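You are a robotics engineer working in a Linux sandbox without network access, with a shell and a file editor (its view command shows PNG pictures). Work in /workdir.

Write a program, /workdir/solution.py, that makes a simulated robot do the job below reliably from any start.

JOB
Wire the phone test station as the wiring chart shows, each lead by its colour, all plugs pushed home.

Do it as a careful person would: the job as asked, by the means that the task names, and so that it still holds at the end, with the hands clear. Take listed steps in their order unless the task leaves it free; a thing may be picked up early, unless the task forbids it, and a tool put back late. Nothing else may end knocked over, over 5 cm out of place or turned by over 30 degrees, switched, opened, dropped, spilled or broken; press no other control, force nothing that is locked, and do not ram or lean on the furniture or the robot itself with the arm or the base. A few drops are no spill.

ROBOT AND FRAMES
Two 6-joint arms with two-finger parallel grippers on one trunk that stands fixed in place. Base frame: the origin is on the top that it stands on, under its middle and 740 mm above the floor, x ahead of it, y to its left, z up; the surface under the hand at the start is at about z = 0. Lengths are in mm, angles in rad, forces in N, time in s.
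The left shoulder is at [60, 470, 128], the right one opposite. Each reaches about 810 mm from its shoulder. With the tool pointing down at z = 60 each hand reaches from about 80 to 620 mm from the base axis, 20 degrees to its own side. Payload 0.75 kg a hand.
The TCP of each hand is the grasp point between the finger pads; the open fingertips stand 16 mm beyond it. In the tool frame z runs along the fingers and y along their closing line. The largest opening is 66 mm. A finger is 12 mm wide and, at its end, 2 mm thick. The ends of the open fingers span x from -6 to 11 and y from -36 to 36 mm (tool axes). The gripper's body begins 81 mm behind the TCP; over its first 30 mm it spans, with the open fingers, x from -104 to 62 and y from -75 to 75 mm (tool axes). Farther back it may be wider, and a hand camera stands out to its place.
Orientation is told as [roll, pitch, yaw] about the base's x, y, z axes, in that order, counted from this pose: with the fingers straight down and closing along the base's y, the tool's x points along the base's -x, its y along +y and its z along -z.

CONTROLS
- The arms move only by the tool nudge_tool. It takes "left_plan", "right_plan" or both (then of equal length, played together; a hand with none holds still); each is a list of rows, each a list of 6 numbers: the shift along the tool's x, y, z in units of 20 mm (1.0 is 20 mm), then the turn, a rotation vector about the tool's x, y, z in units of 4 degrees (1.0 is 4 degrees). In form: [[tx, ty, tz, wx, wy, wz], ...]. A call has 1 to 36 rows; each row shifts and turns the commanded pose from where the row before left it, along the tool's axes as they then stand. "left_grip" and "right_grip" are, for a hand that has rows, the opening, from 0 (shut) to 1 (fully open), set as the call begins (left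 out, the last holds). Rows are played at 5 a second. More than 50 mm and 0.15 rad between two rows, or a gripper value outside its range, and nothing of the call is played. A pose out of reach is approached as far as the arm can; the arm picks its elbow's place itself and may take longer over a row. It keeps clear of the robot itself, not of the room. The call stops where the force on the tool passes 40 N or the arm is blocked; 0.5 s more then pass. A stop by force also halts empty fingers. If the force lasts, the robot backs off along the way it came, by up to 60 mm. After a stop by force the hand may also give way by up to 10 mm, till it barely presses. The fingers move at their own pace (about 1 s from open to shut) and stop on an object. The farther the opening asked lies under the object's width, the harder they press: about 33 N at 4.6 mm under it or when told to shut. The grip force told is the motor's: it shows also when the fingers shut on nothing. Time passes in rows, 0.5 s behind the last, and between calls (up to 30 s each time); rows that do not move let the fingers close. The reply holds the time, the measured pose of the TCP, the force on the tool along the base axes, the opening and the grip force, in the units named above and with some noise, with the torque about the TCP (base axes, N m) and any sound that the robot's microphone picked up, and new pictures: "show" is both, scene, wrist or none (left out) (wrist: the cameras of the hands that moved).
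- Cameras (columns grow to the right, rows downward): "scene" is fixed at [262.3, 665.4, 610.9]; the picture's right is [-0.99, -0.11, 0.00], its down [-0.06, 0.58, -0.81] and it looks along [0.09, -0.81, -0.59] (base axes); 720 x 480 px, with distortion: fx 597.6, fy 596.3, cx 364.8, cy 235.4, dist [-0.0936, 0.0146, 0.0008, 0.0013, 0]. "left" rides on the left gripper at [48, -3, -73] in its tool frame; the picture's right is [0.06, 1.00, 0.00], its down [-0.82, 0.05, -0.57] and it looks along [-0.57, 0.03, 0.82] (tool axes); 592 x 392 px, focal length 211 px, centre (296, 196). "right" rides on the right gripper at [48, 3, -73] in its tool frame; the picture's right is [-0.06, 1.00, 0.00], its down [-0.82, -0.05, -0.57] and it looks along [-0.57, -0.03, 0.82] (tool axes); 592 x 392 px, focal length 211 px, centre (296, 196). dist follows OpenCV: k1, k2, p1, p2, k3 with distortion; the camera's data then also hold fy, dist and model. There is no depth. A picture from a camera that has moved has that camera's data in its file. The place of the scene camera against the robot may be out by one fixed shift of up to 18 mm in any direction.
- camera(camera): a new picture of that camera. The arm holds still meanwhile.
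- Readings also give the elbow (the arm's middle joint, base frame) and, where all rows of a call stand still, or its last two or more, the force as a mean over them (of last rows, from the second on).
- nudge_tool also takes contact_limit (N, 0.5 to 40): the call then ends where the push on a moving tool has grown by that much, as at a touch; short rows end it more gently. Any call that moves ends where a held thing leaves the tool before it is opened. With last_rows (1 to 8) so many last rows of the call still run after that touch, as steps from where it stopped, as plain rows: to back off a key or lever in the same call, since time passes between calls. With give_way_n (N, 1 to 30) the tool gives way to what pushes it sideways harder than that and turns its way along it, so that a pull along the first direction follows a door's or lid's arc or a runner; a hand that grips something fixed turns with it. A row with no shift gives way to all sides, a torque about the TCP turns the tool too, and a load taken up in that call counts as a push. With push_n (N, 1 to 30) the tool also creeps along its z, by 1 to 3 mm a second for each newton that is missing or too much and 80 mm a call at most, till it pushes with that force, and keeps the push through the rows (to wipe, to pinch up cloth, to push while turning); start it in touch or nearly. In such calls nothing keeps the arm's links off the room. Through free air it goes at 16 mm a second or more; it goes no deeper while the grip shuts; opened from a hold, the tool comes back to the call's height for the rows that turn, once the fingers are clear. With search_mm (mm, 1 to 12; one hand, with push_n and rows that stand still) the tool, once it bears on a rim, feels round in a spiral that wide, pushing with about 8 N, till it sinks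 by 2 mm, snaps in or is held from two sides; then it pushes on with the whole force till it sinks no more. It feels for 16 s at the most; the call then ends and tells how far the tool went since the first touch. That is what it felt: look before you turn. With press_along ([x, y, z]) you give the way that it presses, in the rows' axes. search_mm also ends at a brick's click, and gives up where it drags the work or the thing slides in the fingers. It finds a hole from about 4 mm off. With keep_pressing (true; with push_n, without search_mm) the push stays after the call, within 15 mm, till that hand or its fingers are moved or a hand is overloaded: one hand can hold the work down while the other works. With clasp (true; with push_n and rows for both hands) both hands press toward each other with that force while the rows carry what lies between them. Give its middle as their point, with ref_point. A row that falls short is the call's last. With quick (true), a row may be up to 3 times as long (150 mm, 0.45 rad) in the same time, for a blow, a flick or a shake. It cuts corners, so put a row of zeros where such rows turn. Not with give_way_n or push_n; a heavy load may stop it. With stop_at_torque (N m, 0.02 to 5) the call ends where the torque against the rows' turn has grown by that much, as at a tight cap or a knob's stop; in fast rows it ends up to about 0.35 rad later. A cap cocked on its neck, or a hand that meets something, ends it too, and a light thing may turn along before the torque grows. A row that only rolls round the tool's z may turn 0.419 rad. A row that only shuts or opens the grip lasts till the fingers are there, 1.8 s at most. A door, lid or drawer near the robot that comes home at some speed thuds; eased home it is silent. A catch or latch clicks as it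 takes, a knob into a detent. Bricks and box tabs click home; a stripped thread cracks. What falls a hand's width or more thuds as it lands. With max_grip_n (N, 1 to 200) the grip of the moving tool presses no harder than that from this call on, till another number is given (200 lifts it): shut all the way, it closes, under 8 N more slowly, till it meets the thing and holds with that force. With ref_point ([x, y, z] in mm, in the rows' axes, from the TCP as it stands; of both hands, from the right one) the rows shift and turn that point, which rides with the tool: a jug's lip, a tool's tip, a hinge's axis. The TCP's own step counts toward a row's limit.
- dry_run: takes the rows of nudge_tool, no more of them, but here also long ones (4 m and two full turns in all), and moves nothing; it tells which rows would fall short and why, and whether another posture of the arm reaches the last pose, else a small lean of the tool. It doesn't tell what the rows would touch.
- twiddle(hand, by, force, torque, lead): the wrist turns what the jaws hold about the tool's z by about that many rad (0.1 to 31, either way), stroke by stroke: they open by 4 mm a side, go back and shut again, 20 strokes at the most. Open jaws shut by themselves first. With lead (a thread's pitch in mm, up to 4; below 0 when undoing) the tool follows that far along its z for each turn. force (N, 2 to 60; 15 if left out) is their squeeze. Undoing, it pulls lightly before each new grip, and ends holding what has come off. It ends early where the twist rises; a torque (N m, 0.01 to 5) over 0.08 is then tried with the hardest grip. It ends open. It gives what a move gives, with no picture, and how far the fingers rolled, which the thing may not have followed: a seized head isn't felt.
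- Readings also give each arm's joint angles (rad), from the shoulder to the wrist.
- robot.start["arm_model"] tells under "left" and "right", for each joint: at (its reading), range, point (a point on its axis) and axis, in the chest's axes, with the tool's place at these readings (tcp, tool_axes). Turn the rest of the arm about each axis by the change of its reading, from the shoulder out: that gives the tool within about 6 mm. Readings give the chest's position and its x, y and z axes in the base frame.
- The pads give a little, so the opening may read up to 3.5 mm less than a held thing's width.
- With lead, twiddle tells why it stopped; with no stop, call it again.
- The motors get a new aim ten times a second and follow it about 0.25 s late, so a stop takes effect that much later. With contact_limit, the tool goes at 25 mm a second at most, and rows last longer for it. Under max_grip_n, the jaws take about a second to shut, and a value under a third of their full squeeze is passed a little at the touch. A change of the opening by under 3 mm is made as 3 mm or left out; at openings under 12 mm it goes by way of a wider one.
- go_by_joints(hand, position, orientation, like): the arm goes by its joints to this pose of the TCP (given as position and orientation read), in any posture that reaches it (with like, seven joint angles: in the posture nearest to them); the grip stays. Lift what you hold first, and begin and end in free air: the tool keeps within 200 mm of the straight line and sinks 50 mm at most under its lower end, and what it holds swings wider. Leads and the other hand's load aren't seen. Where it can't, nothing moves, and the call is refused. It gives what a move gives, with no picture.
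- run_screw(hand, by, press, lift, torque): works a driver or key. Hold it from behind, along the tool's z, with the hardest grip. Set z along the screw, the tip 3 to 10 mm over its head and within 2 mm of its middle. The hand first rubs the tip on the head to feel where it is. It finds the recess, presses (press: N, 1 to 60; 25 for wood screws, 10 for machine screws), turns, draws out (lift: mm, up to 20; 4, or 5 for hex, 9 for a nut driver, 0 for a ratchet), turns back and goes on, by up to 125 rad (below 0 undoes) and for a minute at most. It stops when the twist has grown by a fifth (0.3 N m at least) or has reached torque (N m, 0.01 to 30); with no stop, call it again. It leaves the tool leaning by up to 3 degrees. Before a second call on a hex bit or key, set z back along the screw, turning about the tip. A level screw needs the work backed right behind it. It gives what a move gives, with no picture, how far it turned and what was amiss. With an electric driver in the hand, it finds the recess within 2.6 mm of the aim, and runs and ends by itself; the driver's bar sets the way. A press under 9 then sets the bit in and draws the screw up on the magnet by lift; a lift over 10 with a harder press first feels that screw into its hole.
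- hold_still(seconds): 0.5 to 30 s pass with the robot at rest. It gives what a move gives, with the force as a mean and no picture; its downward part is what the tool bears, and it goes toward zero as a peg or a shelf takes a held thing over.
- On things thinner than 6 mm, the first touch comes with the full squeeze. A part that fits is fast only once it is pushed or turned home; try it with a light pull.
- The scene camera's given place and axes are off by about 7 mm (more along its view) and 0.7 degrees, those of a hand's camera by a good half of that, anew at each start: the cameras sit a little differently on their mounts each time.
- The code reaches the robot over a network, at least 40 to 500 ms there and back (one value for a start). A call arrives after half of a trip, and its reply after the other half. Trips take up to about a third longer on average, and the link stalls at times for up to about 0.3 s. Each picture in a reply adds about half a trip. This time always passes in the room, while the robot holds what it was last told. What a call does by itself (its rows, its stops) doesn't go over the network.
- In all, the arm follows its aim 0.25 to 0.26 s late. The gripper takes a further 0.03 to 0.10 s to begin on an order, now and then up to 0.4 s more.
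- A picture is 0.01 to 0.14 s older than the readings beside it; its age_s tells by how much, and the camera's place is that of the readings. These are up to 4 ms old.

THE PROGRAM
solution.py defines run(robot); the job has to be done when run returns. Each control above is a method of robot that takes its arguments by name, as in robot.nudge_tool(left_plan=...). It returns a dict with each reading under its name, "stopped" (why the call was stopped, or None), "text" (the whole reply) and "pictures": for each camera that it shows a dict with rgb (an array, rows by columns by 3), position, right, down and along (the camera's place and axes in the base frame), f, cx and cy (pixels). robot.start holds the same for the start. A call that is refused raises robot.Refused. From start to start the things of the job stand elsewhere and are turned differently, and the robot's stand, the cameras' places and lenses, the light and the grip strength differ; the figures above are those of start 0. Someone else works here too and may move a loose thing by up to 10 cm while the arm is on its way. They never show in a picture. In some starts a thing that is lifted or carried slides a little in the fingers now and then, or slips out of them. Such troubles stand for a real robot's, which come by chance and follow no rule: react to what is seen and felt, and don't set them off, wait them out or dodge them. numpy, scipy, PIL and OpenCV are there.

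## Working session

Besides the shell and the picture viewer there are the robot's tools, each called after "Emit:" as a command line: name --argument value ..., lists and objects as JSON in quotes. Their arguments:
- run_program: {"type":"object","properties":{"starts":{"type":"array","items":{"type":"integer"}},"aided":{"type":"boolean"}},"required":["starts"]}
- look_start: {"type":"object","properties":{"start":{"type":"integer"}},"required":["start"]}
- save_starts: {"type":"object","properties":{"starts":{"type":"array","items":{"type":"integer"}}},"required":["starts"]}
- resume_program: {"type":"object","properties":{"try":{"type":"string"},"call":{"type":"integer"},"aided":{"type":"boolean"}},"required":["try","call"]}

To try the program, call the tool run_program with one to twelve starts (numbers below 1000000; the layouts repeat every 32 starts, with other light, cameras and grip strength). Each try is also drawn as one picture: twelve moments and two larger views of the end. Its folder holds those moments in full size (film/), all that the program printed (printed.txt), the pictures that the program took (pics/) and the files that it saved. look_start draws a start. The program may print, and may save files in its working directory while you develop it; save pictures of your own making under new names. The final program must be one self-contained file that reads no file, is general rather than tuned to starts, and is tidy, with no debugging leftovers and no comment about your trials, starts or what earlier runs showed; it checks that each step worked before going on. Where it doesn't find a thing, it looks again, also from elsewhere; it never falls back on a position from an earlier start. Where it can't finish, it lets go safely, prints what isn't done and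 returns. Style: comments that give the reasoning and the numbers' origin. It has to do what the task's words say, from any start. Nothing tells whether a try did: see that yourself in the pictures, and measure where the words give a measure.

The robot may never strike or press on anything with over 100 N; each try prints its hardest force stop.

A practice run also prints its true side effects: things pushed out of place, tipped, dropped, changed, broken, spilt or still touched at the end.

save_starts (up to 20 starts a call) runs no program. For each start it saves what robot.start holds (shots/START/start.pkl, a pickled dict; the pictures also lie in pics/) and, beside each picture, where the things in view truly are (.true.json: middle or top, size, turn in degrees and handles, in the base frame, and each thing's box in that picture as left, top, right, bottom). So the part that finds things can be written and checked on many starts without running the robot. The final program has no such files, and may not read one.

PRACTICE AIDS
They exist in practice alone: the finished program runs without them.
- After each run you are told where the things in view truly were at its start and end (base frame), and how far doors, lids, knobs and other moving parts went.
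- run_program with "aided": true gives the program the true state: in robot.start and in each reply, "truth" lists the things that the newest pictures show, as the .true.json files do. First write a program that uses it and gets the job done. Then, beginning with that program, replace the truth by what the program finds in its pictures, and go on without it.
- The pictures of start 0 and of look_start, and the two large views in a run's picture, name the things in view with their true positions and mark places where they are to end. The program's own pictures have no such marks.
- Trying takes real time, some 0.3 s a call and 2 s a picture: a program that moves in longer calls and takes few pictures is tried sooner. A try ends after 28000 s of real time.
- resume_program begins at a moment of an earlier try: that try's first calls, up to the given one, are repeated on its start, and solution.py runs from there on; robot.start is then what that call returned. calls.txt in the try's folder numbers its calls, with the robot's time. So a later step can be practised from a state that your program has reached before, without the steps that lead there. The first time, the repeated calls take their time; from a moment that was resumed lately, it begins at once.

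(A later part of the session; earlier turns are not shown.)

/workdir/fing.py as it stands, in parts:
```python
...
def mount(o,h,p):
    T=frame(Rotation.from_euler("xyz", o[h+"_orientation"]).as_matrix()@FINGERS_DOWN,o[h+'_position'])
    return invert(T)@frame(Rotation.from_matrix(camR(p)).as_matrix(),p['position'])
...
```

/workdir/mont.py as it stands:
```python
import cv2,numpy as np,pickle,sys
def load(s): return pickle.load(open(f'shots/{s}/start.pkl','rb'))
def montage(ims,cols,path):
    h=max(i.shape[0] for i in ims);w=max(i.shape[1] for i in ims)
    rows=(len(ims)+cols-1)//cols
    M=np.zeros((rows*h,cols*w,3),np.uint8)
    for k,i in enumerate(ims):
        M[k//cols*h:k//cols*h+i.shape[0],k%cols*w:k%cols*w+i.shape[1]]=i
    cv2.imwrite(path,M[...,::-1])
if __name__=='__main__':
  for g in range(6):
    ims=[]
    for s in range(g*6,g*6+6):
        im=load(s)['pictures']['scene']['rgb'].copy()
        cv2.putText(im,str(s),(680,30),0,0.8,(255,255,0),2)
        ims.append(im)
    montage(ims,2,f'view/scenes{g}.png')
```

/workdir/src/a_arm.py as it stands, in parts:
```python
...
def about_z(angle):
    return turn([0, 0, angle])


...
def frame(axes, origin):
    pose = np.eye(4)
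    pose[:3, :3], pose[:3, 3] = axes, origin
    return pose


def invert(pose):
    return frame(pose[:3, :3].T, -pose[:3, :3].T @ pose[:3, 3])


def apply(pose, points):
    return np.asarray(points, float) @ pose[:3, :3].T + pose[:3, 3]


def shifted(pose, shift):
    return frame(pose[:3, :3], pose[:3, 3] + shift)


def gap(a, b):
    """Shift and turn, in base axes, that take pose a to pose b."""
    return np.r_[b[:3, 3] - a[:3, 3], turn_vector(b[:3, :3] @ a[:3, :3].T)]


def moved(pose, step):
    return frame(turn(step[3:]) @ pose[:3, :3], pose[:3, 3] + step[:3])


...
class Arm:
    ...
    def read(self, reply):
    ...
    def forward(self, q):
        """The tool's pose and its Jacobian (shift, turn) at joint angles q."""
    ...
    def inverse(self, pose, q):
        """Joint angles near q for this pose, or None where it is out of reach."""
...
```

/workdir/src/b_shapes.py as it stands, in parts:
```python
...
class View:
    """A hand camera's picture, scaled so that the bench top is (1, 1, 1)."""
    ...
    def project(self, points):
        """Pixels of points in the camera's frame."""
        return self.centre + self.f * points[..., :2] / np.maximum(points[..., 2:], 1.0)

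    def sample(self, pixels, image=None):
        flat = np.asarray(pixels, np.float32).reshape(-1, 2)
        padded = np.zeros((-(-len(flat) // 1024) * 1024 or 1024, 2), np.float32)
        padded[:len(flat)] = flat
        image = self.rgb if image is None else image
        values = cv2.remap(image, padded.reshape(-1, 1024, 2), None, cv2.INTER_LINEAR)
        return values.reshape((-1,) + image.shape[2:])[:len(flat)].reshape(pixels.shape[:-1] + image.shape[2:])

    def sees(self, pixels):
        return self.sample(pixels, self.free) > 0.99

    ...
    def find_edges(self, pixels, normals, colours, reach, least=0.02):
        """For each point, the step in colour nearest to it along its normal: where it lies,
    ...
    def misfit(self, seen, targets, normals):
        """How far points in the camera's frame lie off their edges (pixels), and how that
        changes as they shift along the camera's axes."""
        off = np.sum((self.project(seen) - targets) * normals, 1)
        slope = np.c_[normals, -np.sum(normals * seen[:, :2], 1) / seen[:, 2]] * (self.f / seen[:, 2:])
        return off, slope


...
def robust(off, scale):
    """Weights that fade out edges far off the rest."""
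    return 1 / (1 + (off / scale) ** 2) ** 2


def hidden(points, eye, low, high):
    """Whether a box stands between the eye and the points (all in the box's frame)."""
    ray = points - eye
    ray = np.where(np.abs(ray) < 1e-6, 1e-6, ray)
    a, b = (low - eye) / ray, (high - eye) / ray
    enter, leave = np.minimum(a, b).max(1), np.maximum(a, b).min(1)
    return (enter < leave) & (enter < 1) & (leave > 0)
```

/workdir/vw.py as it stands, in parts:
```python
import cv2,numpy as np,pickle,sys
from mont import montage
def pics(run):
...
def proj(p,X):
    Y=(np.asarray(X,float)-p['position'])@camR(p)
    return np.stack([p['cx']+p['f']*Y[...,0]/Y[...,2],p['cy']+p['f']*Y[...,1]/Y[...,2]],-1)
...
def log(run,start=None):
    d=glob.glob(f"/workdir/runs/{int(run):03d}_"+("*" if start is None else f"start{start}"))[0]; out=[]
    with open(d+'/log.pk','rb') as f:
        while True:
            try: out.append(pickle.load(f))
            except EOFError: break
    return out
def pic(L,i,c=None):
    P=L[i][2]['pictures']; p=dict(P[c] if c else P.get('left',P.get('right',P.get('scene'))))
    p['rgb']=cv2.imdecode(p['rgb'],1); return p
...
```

View /workdir/view/a.png

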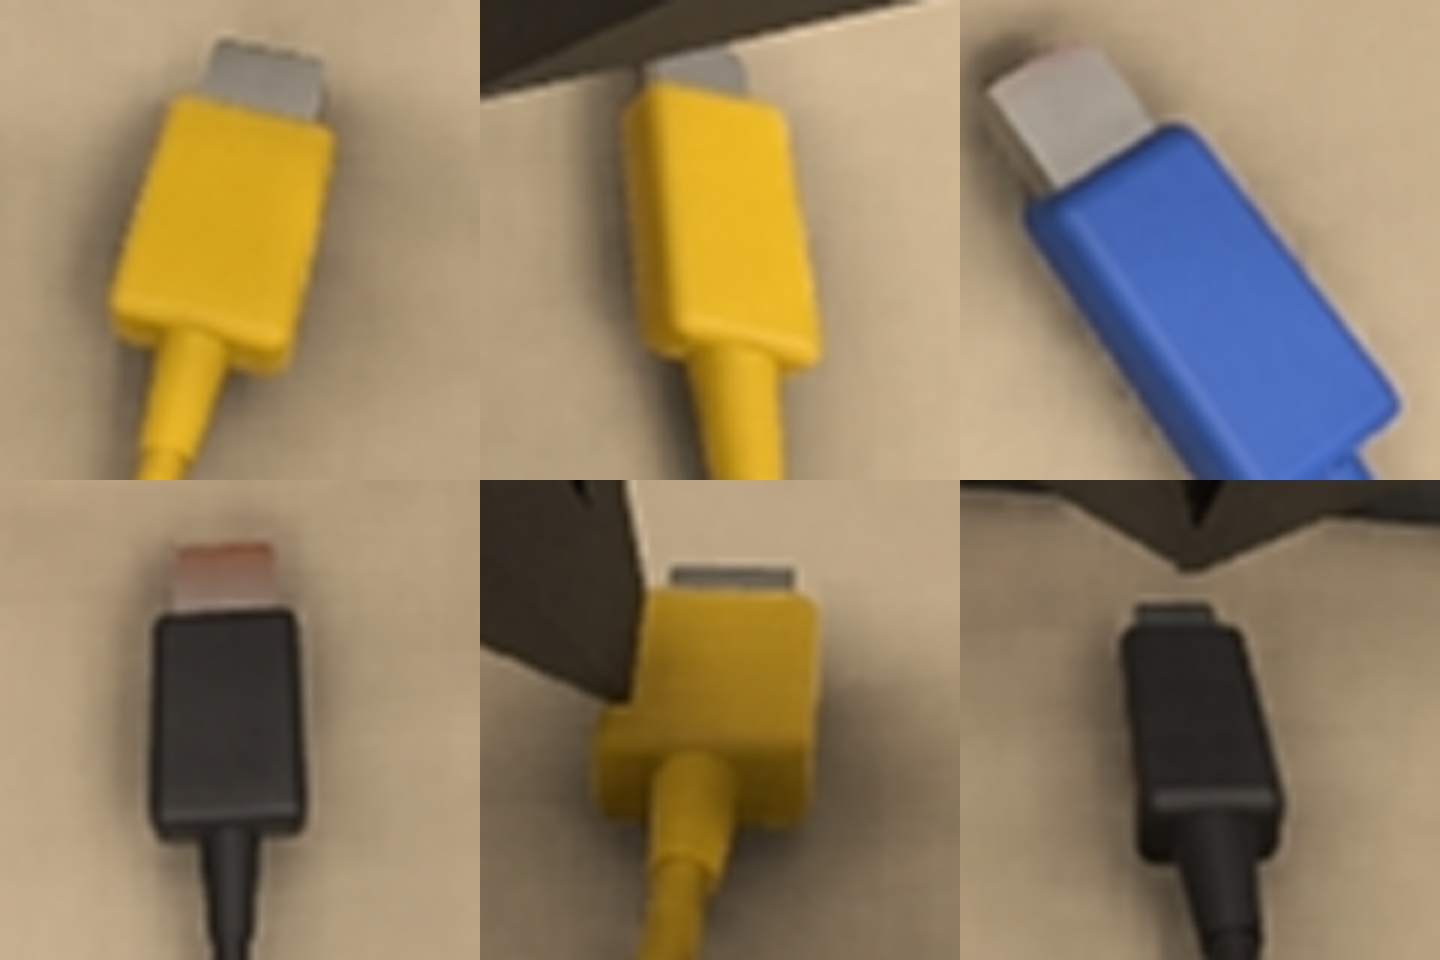

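```bash
cd /workdir; cat > src/c_hand.py <<'E'


# ---------------------------------------------------------------- hands

# A finger's outline in the tool's frame, y counted outward from half the opening. These corners
# were triangulated from hand camera pictures at several openings, with the tip set 16 mm out.
FINGER_ROOT, TIP_FAR, TIP_NEAR, FINGER_BACK = np.array(
    [[-17.7, 4.9, -40.0], [1.2, 0.0, 14.0], [11.0, 0.6, 16.0], [17.8, 17.7, -20.0]])


class Hand(Arm):
    """An arm with its camera."""

    def __init__(self, robot, side):
        super().__init__(robot, side)
        picture = robot.start["pictures"][side]
        axes = np.transpose([picture["right"], picture["down"], picture["along"]])
        self.mount = invert(self.pose) @ frame(Rotation.from_matrix(axes).as_matrix(), picture["position"])

    def finger(self, s):
        corners = np.array([FINGER_ROOT, TIP_FAR, TIP_NEAR, FINGER_BACK])
        return (corners + [0, self.opening / 2, 0]) * [1, s, 1]

    def view(self, margin=2):
        """The newest picture, with the part that the gripper covers marked."""
        picture = self.reply["pictures"][self.side]
        height, width = picture["rgb"].shape[:2]
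        covered = np.zeros((height, width), np.uint8)
        for s in (-1, 1):
            seen = apply(invert(self.mount), self.finger(s))
            root, far, near, back = [picture["cx"], picture["cy"]] + picture["f"] * seen[:, :2] / seen[:, 2:] - 0.5
            up = (root - far) / np.linalg.norm(root - far)
            out = (back - near) / np.linalg.norm(back - near)
            # Some 35 pixels beyond the tip the finger's carriage takes over from its back.
            knee = near + out * (34 - 0.06 * s * (back - near)[0] * 0) / max(out[1], 0.15)
            knee = near + out * 110
            outline = [far + up * 600, far, near, knee, knee + [s * 600, 0], knee + [s * 600, 600]]
            cv2.fillPoly(covered, [np.int32(np.round(np.array(outline) * 16))], 1, shift=4)
        covered[[0, -1]], covered[:, [0, -1]] = 1, 1
        covered = cv2.dilate(covered, np.ones((2 * margin + 1,) * 2, np.uint8))
        return View(picture, (1 - covered).astype(np.float32))

    def finger_points(self):
        """Points on the fingers' outline, the outline's run there, and a way that is outward."""
        points, runs, outs = [], [], []
        for s in (-1, 1):
            root, far, near, back = self.finger(s)
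            for a, b, count, out in ((far, root, 14, (-s, 0)), (near, far, 4, (-s, 0)),
                                     (near, (near + back) / 2, 10, (0, -1))):
                points += list(np.linspace(a, b, count + 2)[1:-1])
                runs += [(b - a) / np.linalg.norm(b - a)] * count
                outs += [out] * count
        return np.array(points), np.array(runs), np.array(outs)

    def find_mount(self):
        """Fits the camera's place to the fingers' outline: it is told up to 8 mm wrong."""
        picture = self.reply["pictures"][self.side]
        view = View(picture, np.pad(np.ones(np.subtract(picture["rgb"].shape[:2], 2), np.float32), 1))
        points, runs, outs = self.finger_points()
        seen = apply(invert(self.mount), points)
        run = view.project(seen + 0.1 * runs @ self.mount[:3, :3]) - view.project(seen)
        normals = run[:, ::-1] * [1, -1] / np.linalg.norm(run, axis=1)[:, None]
        normals *= np.sign(np.sum(normals * outs, 1))[:, None]
        steps = np.arange(-12, 12.1, 1.0)
        shifts = np.stack(np.meshgrid(steps, steps, steps), -1).reshape(-1, 1, 3)
        pixels = view.project(seen + shifts)
        grey = np.minimum(view.rgb.mean(2), 0.7)
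        contrast = view.sample(pixels + 2 * normals, grey) - view.sample(pixels - 2 * normals, grey)
        shift = shifts[contrast.sum(1).argmax(), 0]
        for reach in (4, 3, 2, 2):
            targets, found = view.find_edges(view.project(seen + shift), normals,
                                             np.tile(DARK, (len(seen), 1)), reach, 0.08)
            off, slope = view.misfit(seen + shift, targets, normals)
            weights = found * robust(off, reach / 2)
            shift = shift - np.linalg.solve(slope.T * weights @ slope + 0.01 * np.eye(3), slope.T * weights @ off)
        share = np.mean(found & (np.abs(off) < 0.8))
        if share > 0.6:
            self.mount = shifted(self.mount, -self.mount[:3, :3] @ shift)
        return share
E
sed -i '/knee = near + out \* (34/d' src/c_hand.py
cat > src/d_world.py <<'E'


# ---------------------------------------------------------------- the map

class World:
    """Where the devices stand and how far each hand truly is from its readings.

    One Kalman filter holds both. Its state: x, y and heading of each device, then for each arm
    six joint offsets and a rest of shift and turn that changes as the arm moves.
    """

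    OFFSETS = np.radians([1.0, 1.0, 1.0, 3.0, 3.0, 3.0])
    REST = np.r_[3.0, 3.0, 3.0, np.radians([0.7, 0.7, 0.7])]

    def __init__(self, hands):
        self.first = {name: 3 * k for k, name in enumerate(DEVICES)}
        self.first.update({hand.side: 18 + 12 * k for k, hand in enumerate(hands)})
        self.state = np.zeros(42)
        self.spread = np.diag(np.r_[[40.0, 40.0, 0.2] * 6, np.tile(np.r_[self.OFFSETS, self.REST], 2)] ** 2)
        self.placed = set()
        self.last = {hand.side: hand.pose for hand in hands}

    def device(self, name):
        x, y, heading = self.state[self.first[name]:][:3]
        return frame(about_z(heading), (x, y, 0))

    def tool(self, hand, q=None):
        """The tool's true pose at these readings of the joints."""
        errors = self.state[self.first[hand.side]:][:12]
        return moved(hand.forward((hand.q if q is None else q) + errors[:6])[0], errors[6:])

    def camera(self, hand):
        return self.tool(hand) @ hand.mount

    def reading(self, hand, pose, q=None):
        """The joint readings at which the tool truly has this pose, or None."""
        errors = self.state[self.first[hand.side]:][:12]
        q = hand.inverse(moved(pose, -errors[6:]), (hand.q if q is None else q) + errors[:6])
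        return None if q is None else q - errors[:6]

    def catch_up(self, hand):
        """The farther the arm has gone, the less is known about the rest of its error."""
        step = gap(self.last[hand.side], hand.pose)
        self.last[hand.side] = hand.pose
        doubt = 1 - np.exp(-(np.linalg.norm(step[:3]) + 200 * np.linalg.norm(step[3:]) + 3) / 400)
        rest = self.first[hand.side] + 6 + np.arange(6)
        keep = np.ones(42)
        keep[rest] = np.sqrt(1 - doubt)
        self.state *= keep
        self.spread *= np.outer(keep, keep)
        self.spread[rest, rest] += doubt * self.REST ** 2

    def visible(self, view, camera, name, poses):
        device, pose = DEVICES[name], poses[name]
        rows, points, pixels, normals = view.outline(device.edges, invert(camera) @ pose)
        clear = view.sees(pixels)
        for other in poses:
            if other != name and clear.any():
                into = invert(poses[other])
                clear &= ~hidden(apply(into @ pose, points), apply(into, camera[:3, 3]),
                                 DEVICES[other].low - 1, DEVICES[other].high + 1)
        return rows[clear], points[clear], pixels[clear], normals[clear]

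    def match(self, view, camera, poses, reach):
        matches = {}
        for name in poses:
            rows, points, pixels, normals = self.visible(view, camera, name, poses)
            if len(rows):
                targets, found = view.find_edges(pixels, normals, DEVICES[name].edges[rows, 10:13], reach)
                matches[name] = points[found], targets[found], normals[found], rows[found], len(rows)
        return matches

    def rough_places(self, hand, view):
        """Slides each device's outline over the bench and takes the best-fitting row of them."""
        into = invert(self.camera(hand))
        xs, ys = np.arange(240, 580, 4.0), np.arange(-560, 560, 4.0)
        soft = cv2.GaussianBlur(view.rgb, (0, 0), 1.2)
        scores = {}
        for name, device in DEVICES.items():
            score = np.zeros((len(xs), len(ys)), np.float32)
            # The outline changes with the view, so it is drawn anew for each tile of places.
            for i in range(0, len(xs), 17):
                for j in range(0, len(ys), 14):
                    grid = np.stack(np.meshgrid(xs[i:i + 17], ys[j:j + 14], [0.0], indexing="ij"), -1)[:, :, 0]
                    if abs(grid[..., 1].mean() - device.place) > 260:
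                        continue
                    rows, points, _, normals = view.outline(device.edges[::2], into @ frame(np.eye(3), grid.mean((0, 1))))
                    pixels = view.project(apply(into, grid[:, :, None] + points))
                    step = view.sample(pixels - 2 * normals, soft) - view.sample(pixels + 2 * normals, soft)
                    step = np.sum(step * device.edges[::2][rows, 10:13], -1)
                    score[i:i + 17, j:j + 14] = np.sum(np.clip(step / 0.2, -1, 1) * view.sees(pixels), -1) / max(len(rows), 1)
            scores[name] = score
        names = list(DEVICES)
        window = np.ones((13, 13), np.uint8)      # a device is within 24 mm of where its neighbour says
        gaps = [int(round((DEVICES[a].place - DEVICES[b].place) / 4)) for a, b in zip(names, names[1:])]
        totals = [scores[names[0]]]
        for name, cells in zip(names[1:], gaps):
            totals.append(scores[name] + np.roll(cv2.dilate(totals[-1], window), -cells, 1))
        allowed, places = np.ones_like(totals[0]), {}
        for name, total, cells in zip(names[::-1], totals[::-1], gaps[::-1] + [0]):
            i, j = np.unravel_index(np.where(allowed > 0, total, -9).argmax(), total.shape)
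            places[name] = xs[i], ys[j], scores[name][i, j]
            allowed = np.zeros_like(total)
            allowed[i, j] = 1
            allowed = np.roll(cv2.dilate(allowed, window), cells, 1)
        return places

    def equations(self, hand, view, name, points, targets, normals):
        """The misfit of a device's edge points and its slope against the state."""
        tool, pose = self.tool(hand), self.device(name)
        camera = tool @ hand.mount
        spots = apply(pose, points)
        off, slope = view.misfit(apply(invert(camera), spots), targets, normals)
        slope = slope @ camera[:3, :3].T
        full, d, h = np.zeros((len(off), 42)), self.first[name], self.first[hand.side]
        full[:, d:d + 2], full[:, d + 2] = slope[:, :2], np.cross(spots - pose[:3, 3], slope)[:, 2]
        full[:, h + 6:h + 12] = -np.c_[slope, np.cross(spots - tool[:3, 3], slope)]
        full[:, h:h + 6] = full[:, h + 6:h + 12] @ hand.forward(hand.q + self.state[h:h + 6])[1]
        return off, full

    def observe(self, hand, view, seeds=None, reaches=(5, 3, 2, 2)):
        """Updates the map from a picture. Returns the share of each device's edges that fit."""
        self.catch_up(hand)
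        before, known = self.state.copy(), np.linalg.inv(self.spread)
        names = list(seeds or self.placed)
        for turn_number, reach in enumerate(reaches):
            poses = seeds if seeds and turn_number == 0 else {name: self.device(name) for name in names}
            matches = self.match(view, self.camera(hand), poses, reach)
            for scale in ((1e3, 1e3, 1e3, reach) if poses is seeds else (reach, reach / 2)):
                information, pull, shares = known.copy(), known @ (before - self.state), {}
                for name, (points, targets, normals, _, count) in matches.items():
                    off, slope = self.equations(hand, view, name, points, targets, normals)
                    # Neighbouring points share their errors, so each counts as good to a pixel only.
                    weights = robust(off, scale) / 1.0 ** 2
                    information += slope.T * weights @ slope
                    pull -= slope.T * weights @ off
                    shares[name] = np.sum(np.abs(off) < 1.0), count
                self.state = self.state + np.linalg.solve(information, pull)
        self.spread = np.linalg.inv(information)
        self.matches = matches
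        return shares

    def survey(self, hand, view):
        """Finds the row of devices in a picture whose pose may be several degrees off."""
        places = self.rough_places(hand, view)
        seeds = {name: frame(np.eye(3), (x, y, 0)) for name, (x, y, score) in places.items() if score > 0.2}
        for name in set(seeds) - self.placed:
            self.state[self.first[name]:][:2] = places[name][:2]
        self.placed |= set(seeds)
        self.places = places
        return self.observe(hand, view, seeds, (6, 6, 5, 4, 3, 3, 2, 2))
E
cat > off.py <<'E'
import glob
exec(''.join(open(f).read() for f in sorted(glob.glob('/workdir/src/[a-y]_*.py'))))
from vw import log,pic,up,lab,crop,montage,load
import time
np.set_printoptions(suppress=True,precision=2,linewidth=220)
class Fake:
    def __init__(s,o): s.start=o
def dec(o):
    o=dict(o);o['pictures']={c:{**p,'rgb':cv2.imdecode(p['rgb'],1)} for c,p in o['pictures'].items()};return o
def draw(W,hand,view,z=2,im=None):
    im=cv2.resize(np.uint8(np.clip(view.rgb,0,1.4)**.7*200*(0.6+0.4*view.free[...,None])),None,fx=z,fy=z,interpolation=cv2.INTER_CUBIC)
    poses={n:W.device(n) for n in W.placed}
    for n in poses:
        for u in W.visible(view,W.camera(hand),n,poses)[2]: dot(im,u,z)
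    return im
def dot(im,u,z,c=(255,0,255),r=1.0): cv2.circle(im,tuple(int(v) for v in np.round(((u+.5)*z-.5)*16)),int(16*r),c,-1,cv2.LINE_AA,4)
E
cat > t1.py <<'E'
from off import *
for s in range(0,36,3):
    d=load(s);o=str(s)
    for h in ['left','right']:
        H=Hand(Fake(d),h);m=H.mount[:3,3].copy();sh=H.find_mount();o+=f' {h} {sh:.2f} {H.mount[:3,3]-m}'
    print(o)
ims=[]
for st in [2,12]:
    L=log(6,st);r=Fake(dec(L[0][2]));Hs=[Hand(r,h) for h in ['left','right']];W=World(Hs)
    for H,i,m in zip(Hs,[1,17],[3,19]):
        H.read(dec(L[m][2]));print(H.find_mount())
        H.read(dec(L[i][2]));v=H.view();t=time.time();sh=W.survey(H,v);print(time.time()-t,{k:np.round(v,2).tolist() for k,v in W.places.items()},[(int(a),b) for a,b in sh.values()])
        print(W.state[:18].reshape(6,3).T,np.degrees(W.state[18:24]),np.degrees(W.state[30:36]))
        ims.append(up(draw(W,H,v,2.6)[:520]))
montage(ims,1,'view/a.png')
E
python3 t1.py
```

```text
Traceback (most recent call last):
  File "/workdir/t1.py", line 1, in <module>
    from off import *
  File "/workdir/off.py", line 3, in <module>
    from vw import log,pic,up,lab,crop,montage,load
ImportError: cannot import name 'load' from 'vw' (/workdir/vw.py)
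```

View /workdir/view/a.png

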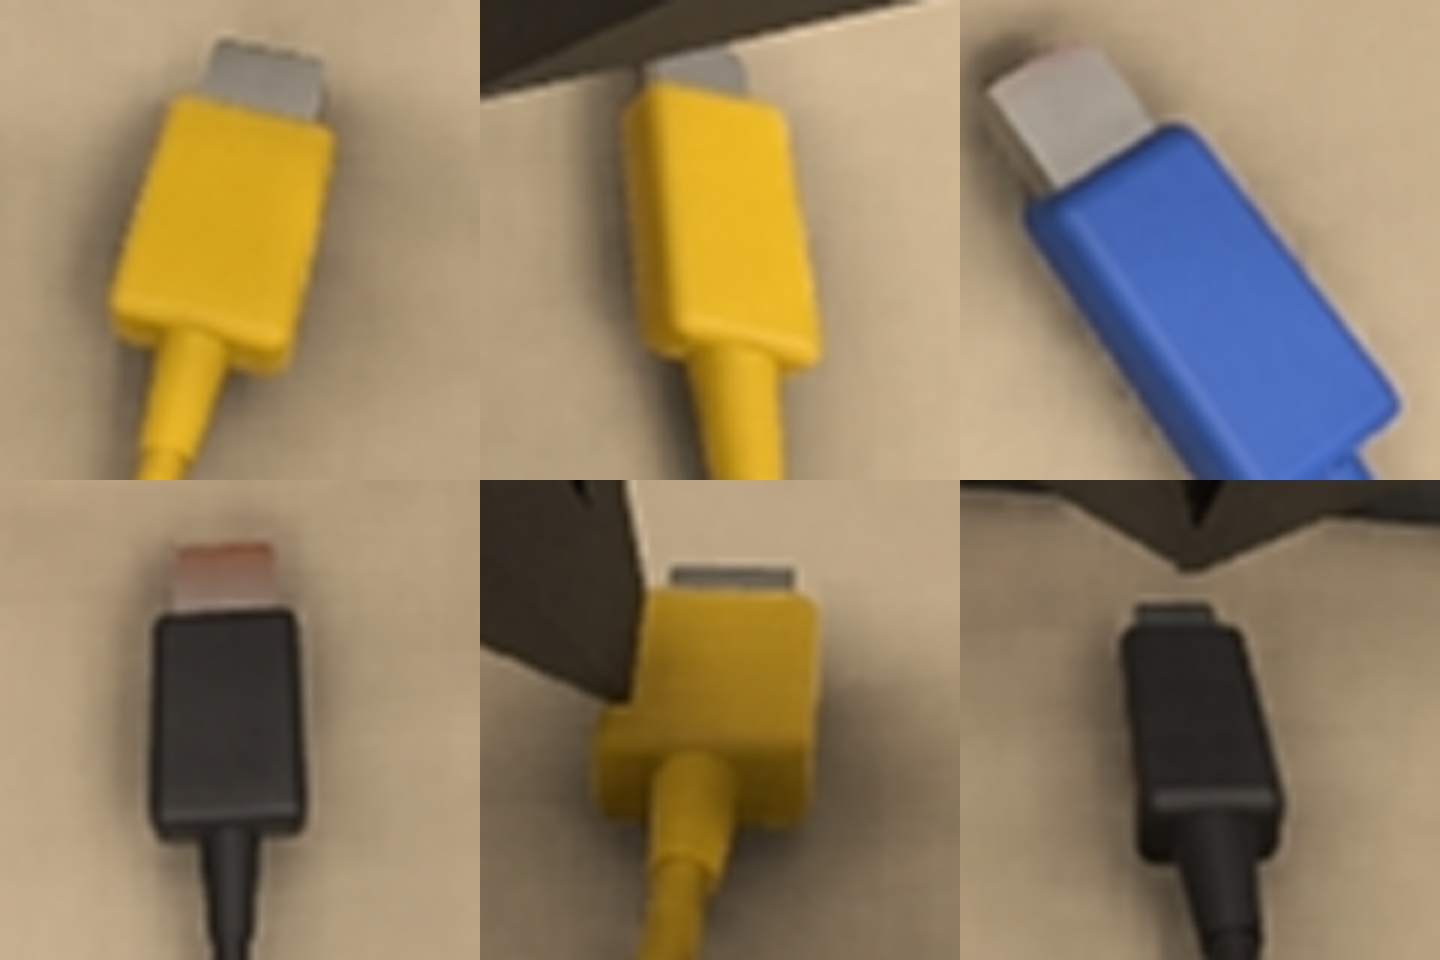

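```bash
cd /workdir; sed -i 's/^from mont import montage/from mont import montage,load/' vw.py; python3 t1.py
```

```text
0 left 0.84 [ 3.31  3.61 -2.41] right 0.75 [ 3.97  0.82 -5.61]
3 left 0.41 [0. 0. 0.] right 0.66 [ 2.32  0.92 -4.49]
6 left 0.48 [0. 0. 0.] right 0.75 [-1.76 -4.03 -0.38]
9 left 0.52 [0. 0. 0.] right 1.00 [ 1.89 -0.6  -2.43]
12 left 0.70 [ 3.37  2.9  -7.01] right 0.84 [-0.52  0.54  1.13]
15 left 0.48 [0. 0. 0.] right 0.64 [4.23 0.79 3.14]
18 left 0.45 [0. 0. 0.] right 0.75 [ 4.78 -0.13 -1.32]
21 left 0.66 [ 0.16  2.34 -3.45] right 0.66 [ 7.05  2.82 -6.71]
24 left 0.62 [ 2.38 -0.21  6.57] right 0.54 [0. 0. 0.]
27 left 0.34 [0. 0. 0.] right 0.41 [0. 0. 0.]
30 left 0.75 [ 5.2  -1.33 -4.87] right 0.71 [6.27 2.53 0.13]
33 left 0.66 [-2.14 -1.42  3.01] right 0.52 [0. 0. 0.]
0.8214285714285714
0.43988704681396484 {'charger': [356.0, -288.0, 0.21], 'meter': [348.0, -172.0, 0.77], 'pink phone': [344.0, -56.0, 0.61], 'green phone': [344.0, 44.0, 0.6], 'computer': [344.0, 172.0, 0.62], 'reader': [344.0, 284.0, 0.76]} [(13, 15), (72, 79), (51, 88), (59, 88), (67, 96), (79, 89)]
[[ 337.88  337.64  340.38  340.8   340.18  343.19]
 [ 285.15  170.     47.63  -52.55 -167.52 -274.9 ]
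 [   0.01    0.01    0.01    0.01    0.01    0.  ]] [-0.13 -0.13 -0.21  0.75  0.17 -0.18] [0. 0. 0. 0. 0. 0.]
0.8928571428571429
0.39452648162841797 {'charger': [432.0, -296.0, 0.76], 'meter': [432.0, -172.0, 0.57], 'pink phone': [408.0, -44.0, 0.37], 'green phone': [416.0, 80.0, 0.41], 'computer': [440.0, 220.0, 0.44], 'reader': [424.0, 344.0, 0.23]} [(56, 60), (76, 96), (41, 79), (35, 88), (59, 85), (25, 39)]
[[ 339.49  339.06  341.23  341.41  340.5   342.2 ]
 [ 288.22  172.99   50.94  -48.29 -164.33 -265.01]
 [   0.      0.      0.01    0.      0.01   -0.02]] [-0.35 -0.48  0.08  0.75  0.21 -0.49] [ 0.44 -0.66  0.06  4.66 -0.53 -1.99]
0.5535714285714286
0.3714289665222168 {'charger': [476.0, -440.0, 0.25], 'meter': [464.0, -316.0, 0.72], 'pink phone': [472.0, -208.0, 0.42], 'green phone': [480.0, -92.0, 0.38], 'computer': [492.0, 40.0, 0.29], 'reader': [504.0, 164.0, 0.68]} [(13, 13), (32, 78), (35, 60), (35, 42), (48, 64), (93, 96)]
[[ 455.9   449.11  440.46  434.48  429.1   420.56]
 [ 169.96   55.07  -59.27 -153.02 -264.44 -364.97]
 [  -0.03   -0.04   -0.06   -0.05   -0.15   -0.05]] [-0.83  0.74 -0.06  2.16 -0.59  0.18] [0. 0. 0. 0. 0. 0.]
0.8392857142857143
0.3875761032104492 {'charger': [472.0, -360.0, 0.49], 'meter': [468.0, -252.0, 0.83], 'pink phone': [460.0, -132.0, 0.44], 'green phone': [468.0, -24.0, 0.53], 'computer': [456.0, 112.0, 0.44], 'reader': [452.0, 224.0, 0.55]} [(30, 35), (71, 96), (70, 88), (58, 69), (36, 52), (69, 80)]
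[[ 451.84  446.72  440.7   437.08  432.86  429.81]
 [ 166.21   51.7   -65.23 -163.1  -277.   -378.21]
 [  -0.03   -0.04   -0.03   -0.05   -0.08   -0.08]] [-0.42  0.91 -0.46  2.43 -0.57  0.83] [-0.8   0.22 -0.52  2.25  2.36  2.24]
```

```bash
cd /workdir && ls && wc -l src/*.py *.py
```

```text
__pycache__
camerr.py
dev.py
fing.py
kin.py
lagfit.py
meas.py
mont.py
off.py
pics
runs
shots
solution.py
src
start0
t1.py
tr.py
view
vw.py
x1.py
x2.py
x3.py
xlib.py
  165 src/a_arm.py
  177 src/b_shapes.py
   78 src/c_hand.py
  151 src/d_world.py
   23 camerr.py
   20 dev.py
   56 fing.py
   46 kin.py
   19 lagfit.py
   17 meas.py
   17 mont.py
   16 off.py
  193 solution.py
   15 t1.py
   12 tr.py
   29 vw.py
   14 x1.py
   19 x2.py
    8 x3.py
   41 xlib.py
 1116 total
```

```bash
cd /workdir && cat src/a_arm.py src/b_shapes.py
```

```text
import cv2
import numpy as np
from scipy.spatial.transform import Rotation

# ---------------------------------------------------------------- geometry

FINGERS_DOWN = np.diag([-1.0, 1.0, -1.0])   # the tool's axes at orientation [0, 0, 0]


def turn(vector):
    return cv2.Rodrigues(np.asarray(vector, float))[0]


def turn_vector(matrix):
    return Rotation.from_matrix(matrix).as_rotvec()


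def about_z(angle):
    return turn([0, 0, angle])


def tool_axes(heading, lean):
    """Fingers that close level, across `heading`, and point `lean` rad ahead of straight down."""
    return about_z(heading) @ turn([0, -lean, 0]) @ FINGERS_DOWN


def frame(axes, origin):
    pose = np.eye(4)
    pose[:3, :3], pose[:3, 3] = axes, origin
    return pose


def invert(pose):
    return frame(pose[:3, :3].T, -pose[:3, :3].T @ pose[:3, 3])


def apply(pose, points):
    return np.asarray(points, float) @ pose[:3, :3].T + pose[:3, 3]


def shifted(pose, shift):
    return frame(pose[:3, :3], pose[:3, 3] + shift)


def gap(a, b):
    """Shift and turn, in base axes, that take pose a to pose b."""
    return np.r_[b[:3, 3] - a[:3, 3], turn_vector(b[:3, :3] @ a[:3, :3].T)]


def moved(pose, step):
    return frame(turn(step[3:]) @ pose[:3, :3], pose[:3, 3] + step[:3])


# ---------------------------------------------------------------- arms

class Arm:
    """One arm, moved in the frame of its own readings.

    Each joint is a soft spring with dry friction: it stops a nearly fixed angle short of its
    aim. So every aim is put that far beyond the goal, joint by joint, and the angles are
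    learnt from where the joints come to rest.
    """

    JOINTS = [0, 1, 3, 4, 5, 6]     # the third of the seven listed joints is fixed

    def __init__(self, robot, side):
        self.robot, self.side = robot, side
        model = robot.start["arm_model"][side]
        chest = np.array(robot.start["chest position"])
        self.q0 = np.array(model["at"])[self.JOINTS]
        self.limits = np.array(model["range"])[self.JOINTS]
        self.points = np.array(model["point"])[self.JOINTS] + chest
        self.axes = np.array(model["axis"])[self.JOINTS]
        self.axes /= np.linalg.norm(self.axes, axis=1)[:, None]
        self.tool0 = frame(Rotation.from_matrix(np.transpose(model["tool_axes"])).as_matrix(),
                           np.array(model["tcp"]) + chest)
        self.lag = np.outer([-1, 1], [0.005, 0.009, 0.009, 0.012, 0.004, 0.010])
        self.read(robot.start)
        self.aim = self.pose

    def read(self, reply):
        self.reply = reply
        axes = Rotation.from_euler("xyz", reply[self.side + "_orientation"]).as_matrix()
        self.pose = frame(axes @ FINGERS_DOWN, reply[self.side + "_position"])
        # The pose is told more finely than the joint angles, so these are worked out from it.
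        told = np.array(reply[self.side + "_joint angles"])[self.JOINTS]
        self.q = self.inverse(self.pose, told)
        if self.q is None:
            self.q = told
        self.opening = reply[self.side + "_gripper_width"]
        self.force = np.array(reply[self.side + "_contact_force"])

    def forward(self, q):
        """The tool's pose and its Jacobian (shift, turn) at joint angles q."""
        link = np.eye(4)
        axes, points = np.empty((6, 3)), np.empty((6, 3))
        for j in range(6):
            axes[j], points[j] = link[:3, :3] @ self.axes[j], apply(link, self.points[j])
            spin = turn(self.axes[j] * (q[j] - self.q0[j]))
            link = link @ frame(spin, self.points[j] - spin @ self.points[j])
        tool = link @ self.tool0
        return tool, np.vstack([np.cross(axes, tool[:3, 3] - points).T, axes.T])

    def inverse(self, pose, q):
        """Joint angles near q for this pose, or None where it is out of reach."""
        q = np.array(q, float)
        for _ in range(40):
            tool, jacobian = self.forward(q)
            step = np.linalg.lstsq(jacobian, gap(tool, pose), rcond=None)[0]
            size = np.abs(step).max()
            q += step * min(1.0, 0.3 / max(size, 1e-9))
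            if size < 1e-5:
                return q
        return None

    def rows(self, poses):
        """nudge_tool rows that lead the aim through these poses."""
        rows = []
        for pose in poses:
            step = invert(self.aim) @ pose
            shift, spin = step[:3, 3], turn_vector(step[:3, :3])
            parts = int(max(np.linalg.norm(shift) / 49, np.linalg.norm(spin) / 0.147)) + 1
            for k in range(parts):
                rows.append([float(v) for v in np.r_[turn(-spin * k / parts) @ shift / 20,
                                                     np.degrees(spin) / 4] / parts])
            self.aim = pose
        return rows

    def plan(self, goals, pace):
        """Aims for straight lines through the goals, each joint's lag made up for."""
        aims, pose, q, way = [], self.pose, self.q, np.zeros(6)
        for goal in goals:
            step = gap(pose, goal)
            count = int(max(np.linalg.norm(step[:3]) / pace, np.linalg.norm(step[3:]) / 0.1)) + 1
            for k in range(1, count + 1):
                ahead = self.inverse(moved(pose, step * k / count), q)
                way = np.where(np.abs(ahead - q) > 0.0006, np.sign(ahead - q), way)
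                q = ahead
                lead = self.lag.mean(0) + way * (self.lag[1] - self.lag[0]) / 2
                aims.append(self.forward(q + lead)[0])
            pose = goal
        return aims, q + lead, way

    def play(self, aims, grip=None, **options):
        rows = self.rows(aims)
        if grip is not None:
            options[self.side + "_grip"] = min(1.0, grip / 66.0)
        for first in range(0, len(rows), 36):
            last = first + 36 >= len(rows)
            given = options if last else {k: v for k, v in options.items() if k != "show"}
            self.read(self.robot.nudge_tool(**{self.side + "_plan": rows[first:first + 36]}, **given))
            if self.reply["stopped"]:
                self.aim = self.pose
                break
        return self.reply

    def move(self, *goals, pace=30.0, **options):
        before = self.q
        aims, q_aim, way = self.plan(goals, pace)
        self.play(aims + aims[-1:], **options)
        if not self.reply["stopped"]:
            for j in np.flatnonzero((self.q - before) * way > 0.002):
                side = int(way[j] > 0)
                self.lag[side, j] += 0.5 * (q_aim[j] - self.q[j] - self.lag[side, j])
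        return self.reply


# ---------------------------------------------------------------- models of what is seen
# A model is a table of points on a thing's edges. Each row: the point (on the axis of the
# edge's rounding), the normals of the two faces that meet there, the rounding's radius, the
# colour weights under which the inside is higher than the outside, and 1 for a flat border
# (there the second normal points outward in the face).

DARK, WARM, RED, GREEN = (-.33, -.33, -.33), (.7, 0, -.7), (.7, -.7, 0), (-.7, .7, 0)
BLUE, YELLOW, WHITE = (-.7, 0, .7), (.35, .35, -.7), (-1.5, 0, 1.7)
X, Y, Z = np.eye(3)


def edge(start, end, first, second, radius, colour, count, flat=0):
    along = np.linspace(start, end, 2 * count + 1)[1::2]
    return np.hstack([along, np.tile(np.r_[first, second, radius, colour, flat], (count, 1))])


def box_edges(low, high, radius, colour, counts, corner=0.0):
    """The twelve edges of a rounded box; `corner` is a larger radius of the upright ones."""
    low, high, rows = np.array(low, float), np.array(high, float), []
    middle, half, corner = (low + high) / 2, (high - low) / 2, max(corner, radius)
    for a, b, c in ((0, 1, 2), (1, 2, 0), (2, 0, 1)):
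        r = corner if a == 2 else radius
        run = np.eye(3)[a] * (half[a] - (radius if a == 2 else corner))
        for first in (np.eye(3)[b], -np.eye(3)[b]):
            for second in (np.eye(3)[c], -np.eye(3)[c]):
                centre = middle + first * (half[b] - r) + second * (half[c] - r)
                rows.append(edge(centre - run, centre + run, first, second, r, colour, counts[a]))
    return np.vstack(rows)


def panel_edges(near, far, width, height, colour, counts, corner=2.0):
    """The border of a level rectangle, such as a screen."""
    rows = []
    for x, out in ((near, -X), (far, X)):
        rows.append(edge((x, corner - width / 2, height), (x, width / 2 - corner, height),
                         Z, out, 0, colour, counts[1], 1))
    for s in (-1, 1):
        rows.append(edge((near + corner, s * width / 2, height), (far - corner, s * width / 2, height),
                         Z, s * Y, 0, colour, counts[0], 1))
    return np.vstack(rows)


class Device:
    """A box of the station. Its frame: under the middle of the front, x into it, z up."""

    def __init__(self, size, colour, place, screen=None, screen_colour=DARK, foot=0.0,
                 radius=2.5, corner=0.0):
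        depth, width, height = size
        self.low, self.high = np.array([0, -width / 2, foot]), np.array([depth, width / 2, height])
        self.place = place
        parts = [box_edges(self.low, self.high, radius, colour, (12, 12, 2 if foot else 6), corner)]
        if screen:
            parts.append(panel_edges(*screen, height, screen_colour, (8, 10), corner or 2.0))
        self.edges = np.vstack(parts)


def make_devices(d):
    def phone(colour, place):
        return Device(d["phone"][:3], colour, place, d["phone"][3:6], -np.array(colour) + np.array(DARK) * .5,
                      foot=d["phone"][6], radius=2.0, corner=10.0)
    return {
        "reader": Device(d["reader"][:3], WARM, 300, d["reader"][3:]),
        "computer": Device(d["computer"][:3], DARK, 185, d["computer"][3:]),
        "green phone": phone(GREEN, 65),
        "pink phone": phone(RED, -42),
        "meter": Device(d["meter"][:3], DARK, -172, d["meter"][3:]),
        "charger": Device(d["charger"], WHITE, -272),
    }


DIMS = {"reader": [120, 70, 54, 9, 35, 56], "computer": [124, 124, 62, 26, 98, 106],
        "phone": [146, 74, 47, 4, 142, 66, 34], "meter": [72, 94, 59, 14, 57, 76], "charger": [104, 66, 56]}
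DEVICES = make_devices(DIMS)


# ---------------------------------------------------------------- pictures

class View:
    """A hand camera's picture, scaled so that the bench top is (1, 1, 1)."""

    def __init__(self, picture, free):
        self.f = picture["f"]
        self.centre = np.array([picture["cx"], picture["cy"]]) - 0.5
        self.free = free
        rgb = picture["rgb"].astype(np.float32)
        self.rgb = rgb / bench_colour(rgb, free)
        self.size = np.array(rgb.shape[1::-1])

    def project(self, points):
        """Pixels of points in the camera's frame."""
        return self.centre + self.f * points[..., :2] / np.maximum(points[..., 2:], 1.0)

    def sample(self, pixels, image=None):
        flat = np.asarray(pixels, np.float32).reshape(-1, 2)
        padded = np.zeros((-(-len(flat) // 1024) * 1024 or 1024, 2), np.float32)
        padded[:len(flat)] = flat
        image = self.rgb if image is None else image
        values = cv2.remap(image, padded.reshape(-1, 1024, 2), None, cv2.INTER_LINEAR)
        return values.reshape((-1,) + image.shape[2:])[:len(flat)].reshape(pixels.shape[:-1] + image.shape[2:])

    def sees(self, pixels):
        return self.sample(pixels, self.free) > 0.99

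    def outline(self, edges, pose):
        """The visible edge points of a model at this pose in the camera's frame: their rows,
        their places in the model, their pixels and the outward directions in the picture."""
        eye = -pose[:3, :3].T @ pose[:3, 3]
        points, first, second, flat = edges[:, :3], edges[:, 3:6], edges[:, 6:9], edges[:, 13] > 0
        tangent = np.cross(first, second)
        ray = points - eye
        ray /= np.linalg.norm(ray, axis=1)[:, None]
        out = np.cross(tangent, ray)
        across = np.linalg.norm(out, axis=1)
        out *= (np.sign(np.sum(out * np.where(flat[:, None], second, first + second), 1))
                / np.maximum(across, 1e-6))[:, None]
        shown = np.where(flat, np.sum(first * ray, 1) < -0.15,
                         (np.sum(out * first, 1) > 0) & (np.sum(out * second, 1) > 0))
        points = points + edges[:, 9:10] * out
        seen = apply(pose, points)
        rows = np.flatnonzero(shown & (across > 0.2) & (seen[:, 2] > 20))
        points, seen = points[rows], seen[rows]
        pixels = self.project(seen)
        run = self.project(seen + tangent[rows] @ pose[:3, :3].T * 0.1) - pixels
        normals = run[:, ::-1] * [1, -1] / np.maximum(np.linalg.norm(run, axis=1), 1e-9)[:, None]
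        outward = self.project(seen + out[rows] @ pose[:3, :3].T * 0.1) - pixels
        return rows, points, pixels, normals * np.sign(np.sum(normals * outward, 1))[:, None]

    def find_edges(self, pixels, normals, colours, reach, least=0.02):
        """For each point, the step in colour nearest to it along its normal: where it lies,
        and whether there is one."""
        steps = np.arange(-reach - 1.5, reach + 1.6, 0.5)
        line = pixels[:, None] + normals[:, None] * steps[:, None]
        side = normals[:, None, ::-1] * [1, -1]
        profile = sum(self.sample(line + k * side) for k in (-1, 0, 1)) / 3
        profile = np.einsum("nsc,nc->ns", profile, colours)
        slope = (profile[:, :-4] - profile[:, 4:]) / 2
        steps = steps[2:-2]
        middle = slope[:, 1:-1]
        peaks = (middle >= slope[:, :-2]) & (middle > slope[:, 2:]) & self.sees(line)[:, 3:-3]
        merit = np.where(peaks, middle, 0) * np.exp(-0.5 * (steps[1:-1] / reach) ** 2 * 2)
        best = merit.argmax(1) + 1
        n = np.arange(len(pixels))
        before, top, after = slope[n, best - 1], slope[n, best], slope[n, best + 1]
        offset = steps[best] + 0.25 * (before - after) / np.minimum(before - 2 * top + after, -1e-6)
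        found = (merit.max(1, initial=0) > 0) & (top > least) & self.sees(pixels)
        return pixels + normals * offset[:, None], found

    def misfit(self, seen, targets, normals):
        """How far points in the camera's frame lie off their edges (pixels), and how that
        changes as they shift along the camera's axes."""
        off = np.sum((self.project(seen) - targets) * normals, 1)
        slope = np.c_[normals, -np.sum(normals * seen[:, :2], 1) / seen[:, 2]] * (self.f / seen[:, 2:])
        return off, slope


def bench_colour(rgb, free):
    """The commonest pale, slightly warm colour in the picture."""
    pixels = rgb[::3, ::3][free[::3, ::3] > 0] + 1
    red, blue = np.log(pixels[:, 0] / pixels[:, 1]), np.log(pixels[:, 2] / pixels[:, 1])
    pale = pixels[(np.abs(red - 0.13) < 0.2) & (np.abs(blue + 0.23) < 0.25) & (pixels[:, 1] > 60)]
    return np.median(pale if len(pale) > 100 else pixels, axis=0).astype(np.float32)


def robust(off, scale):
    """Weights that fade out edges far off the rest."""
    return 1 / (1 + (off / scale) ** 2) ** 2


def hidden(points, eye, low, high):
    """Whether a box stands between the eye and the points (all in the box's frame)."""
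    ray = points - eye
    ray = np.where(np.abs(ray) < 1e-6, 1e-6, ray)
    a, b = (low - eye) / ray, (high - eye) / ray
    enter, leave = np.minimum(a, b).max(1), np.maximum(a, b).min(1)
    return (enter < leave) & (enter < 1) & (leave > 0)
```

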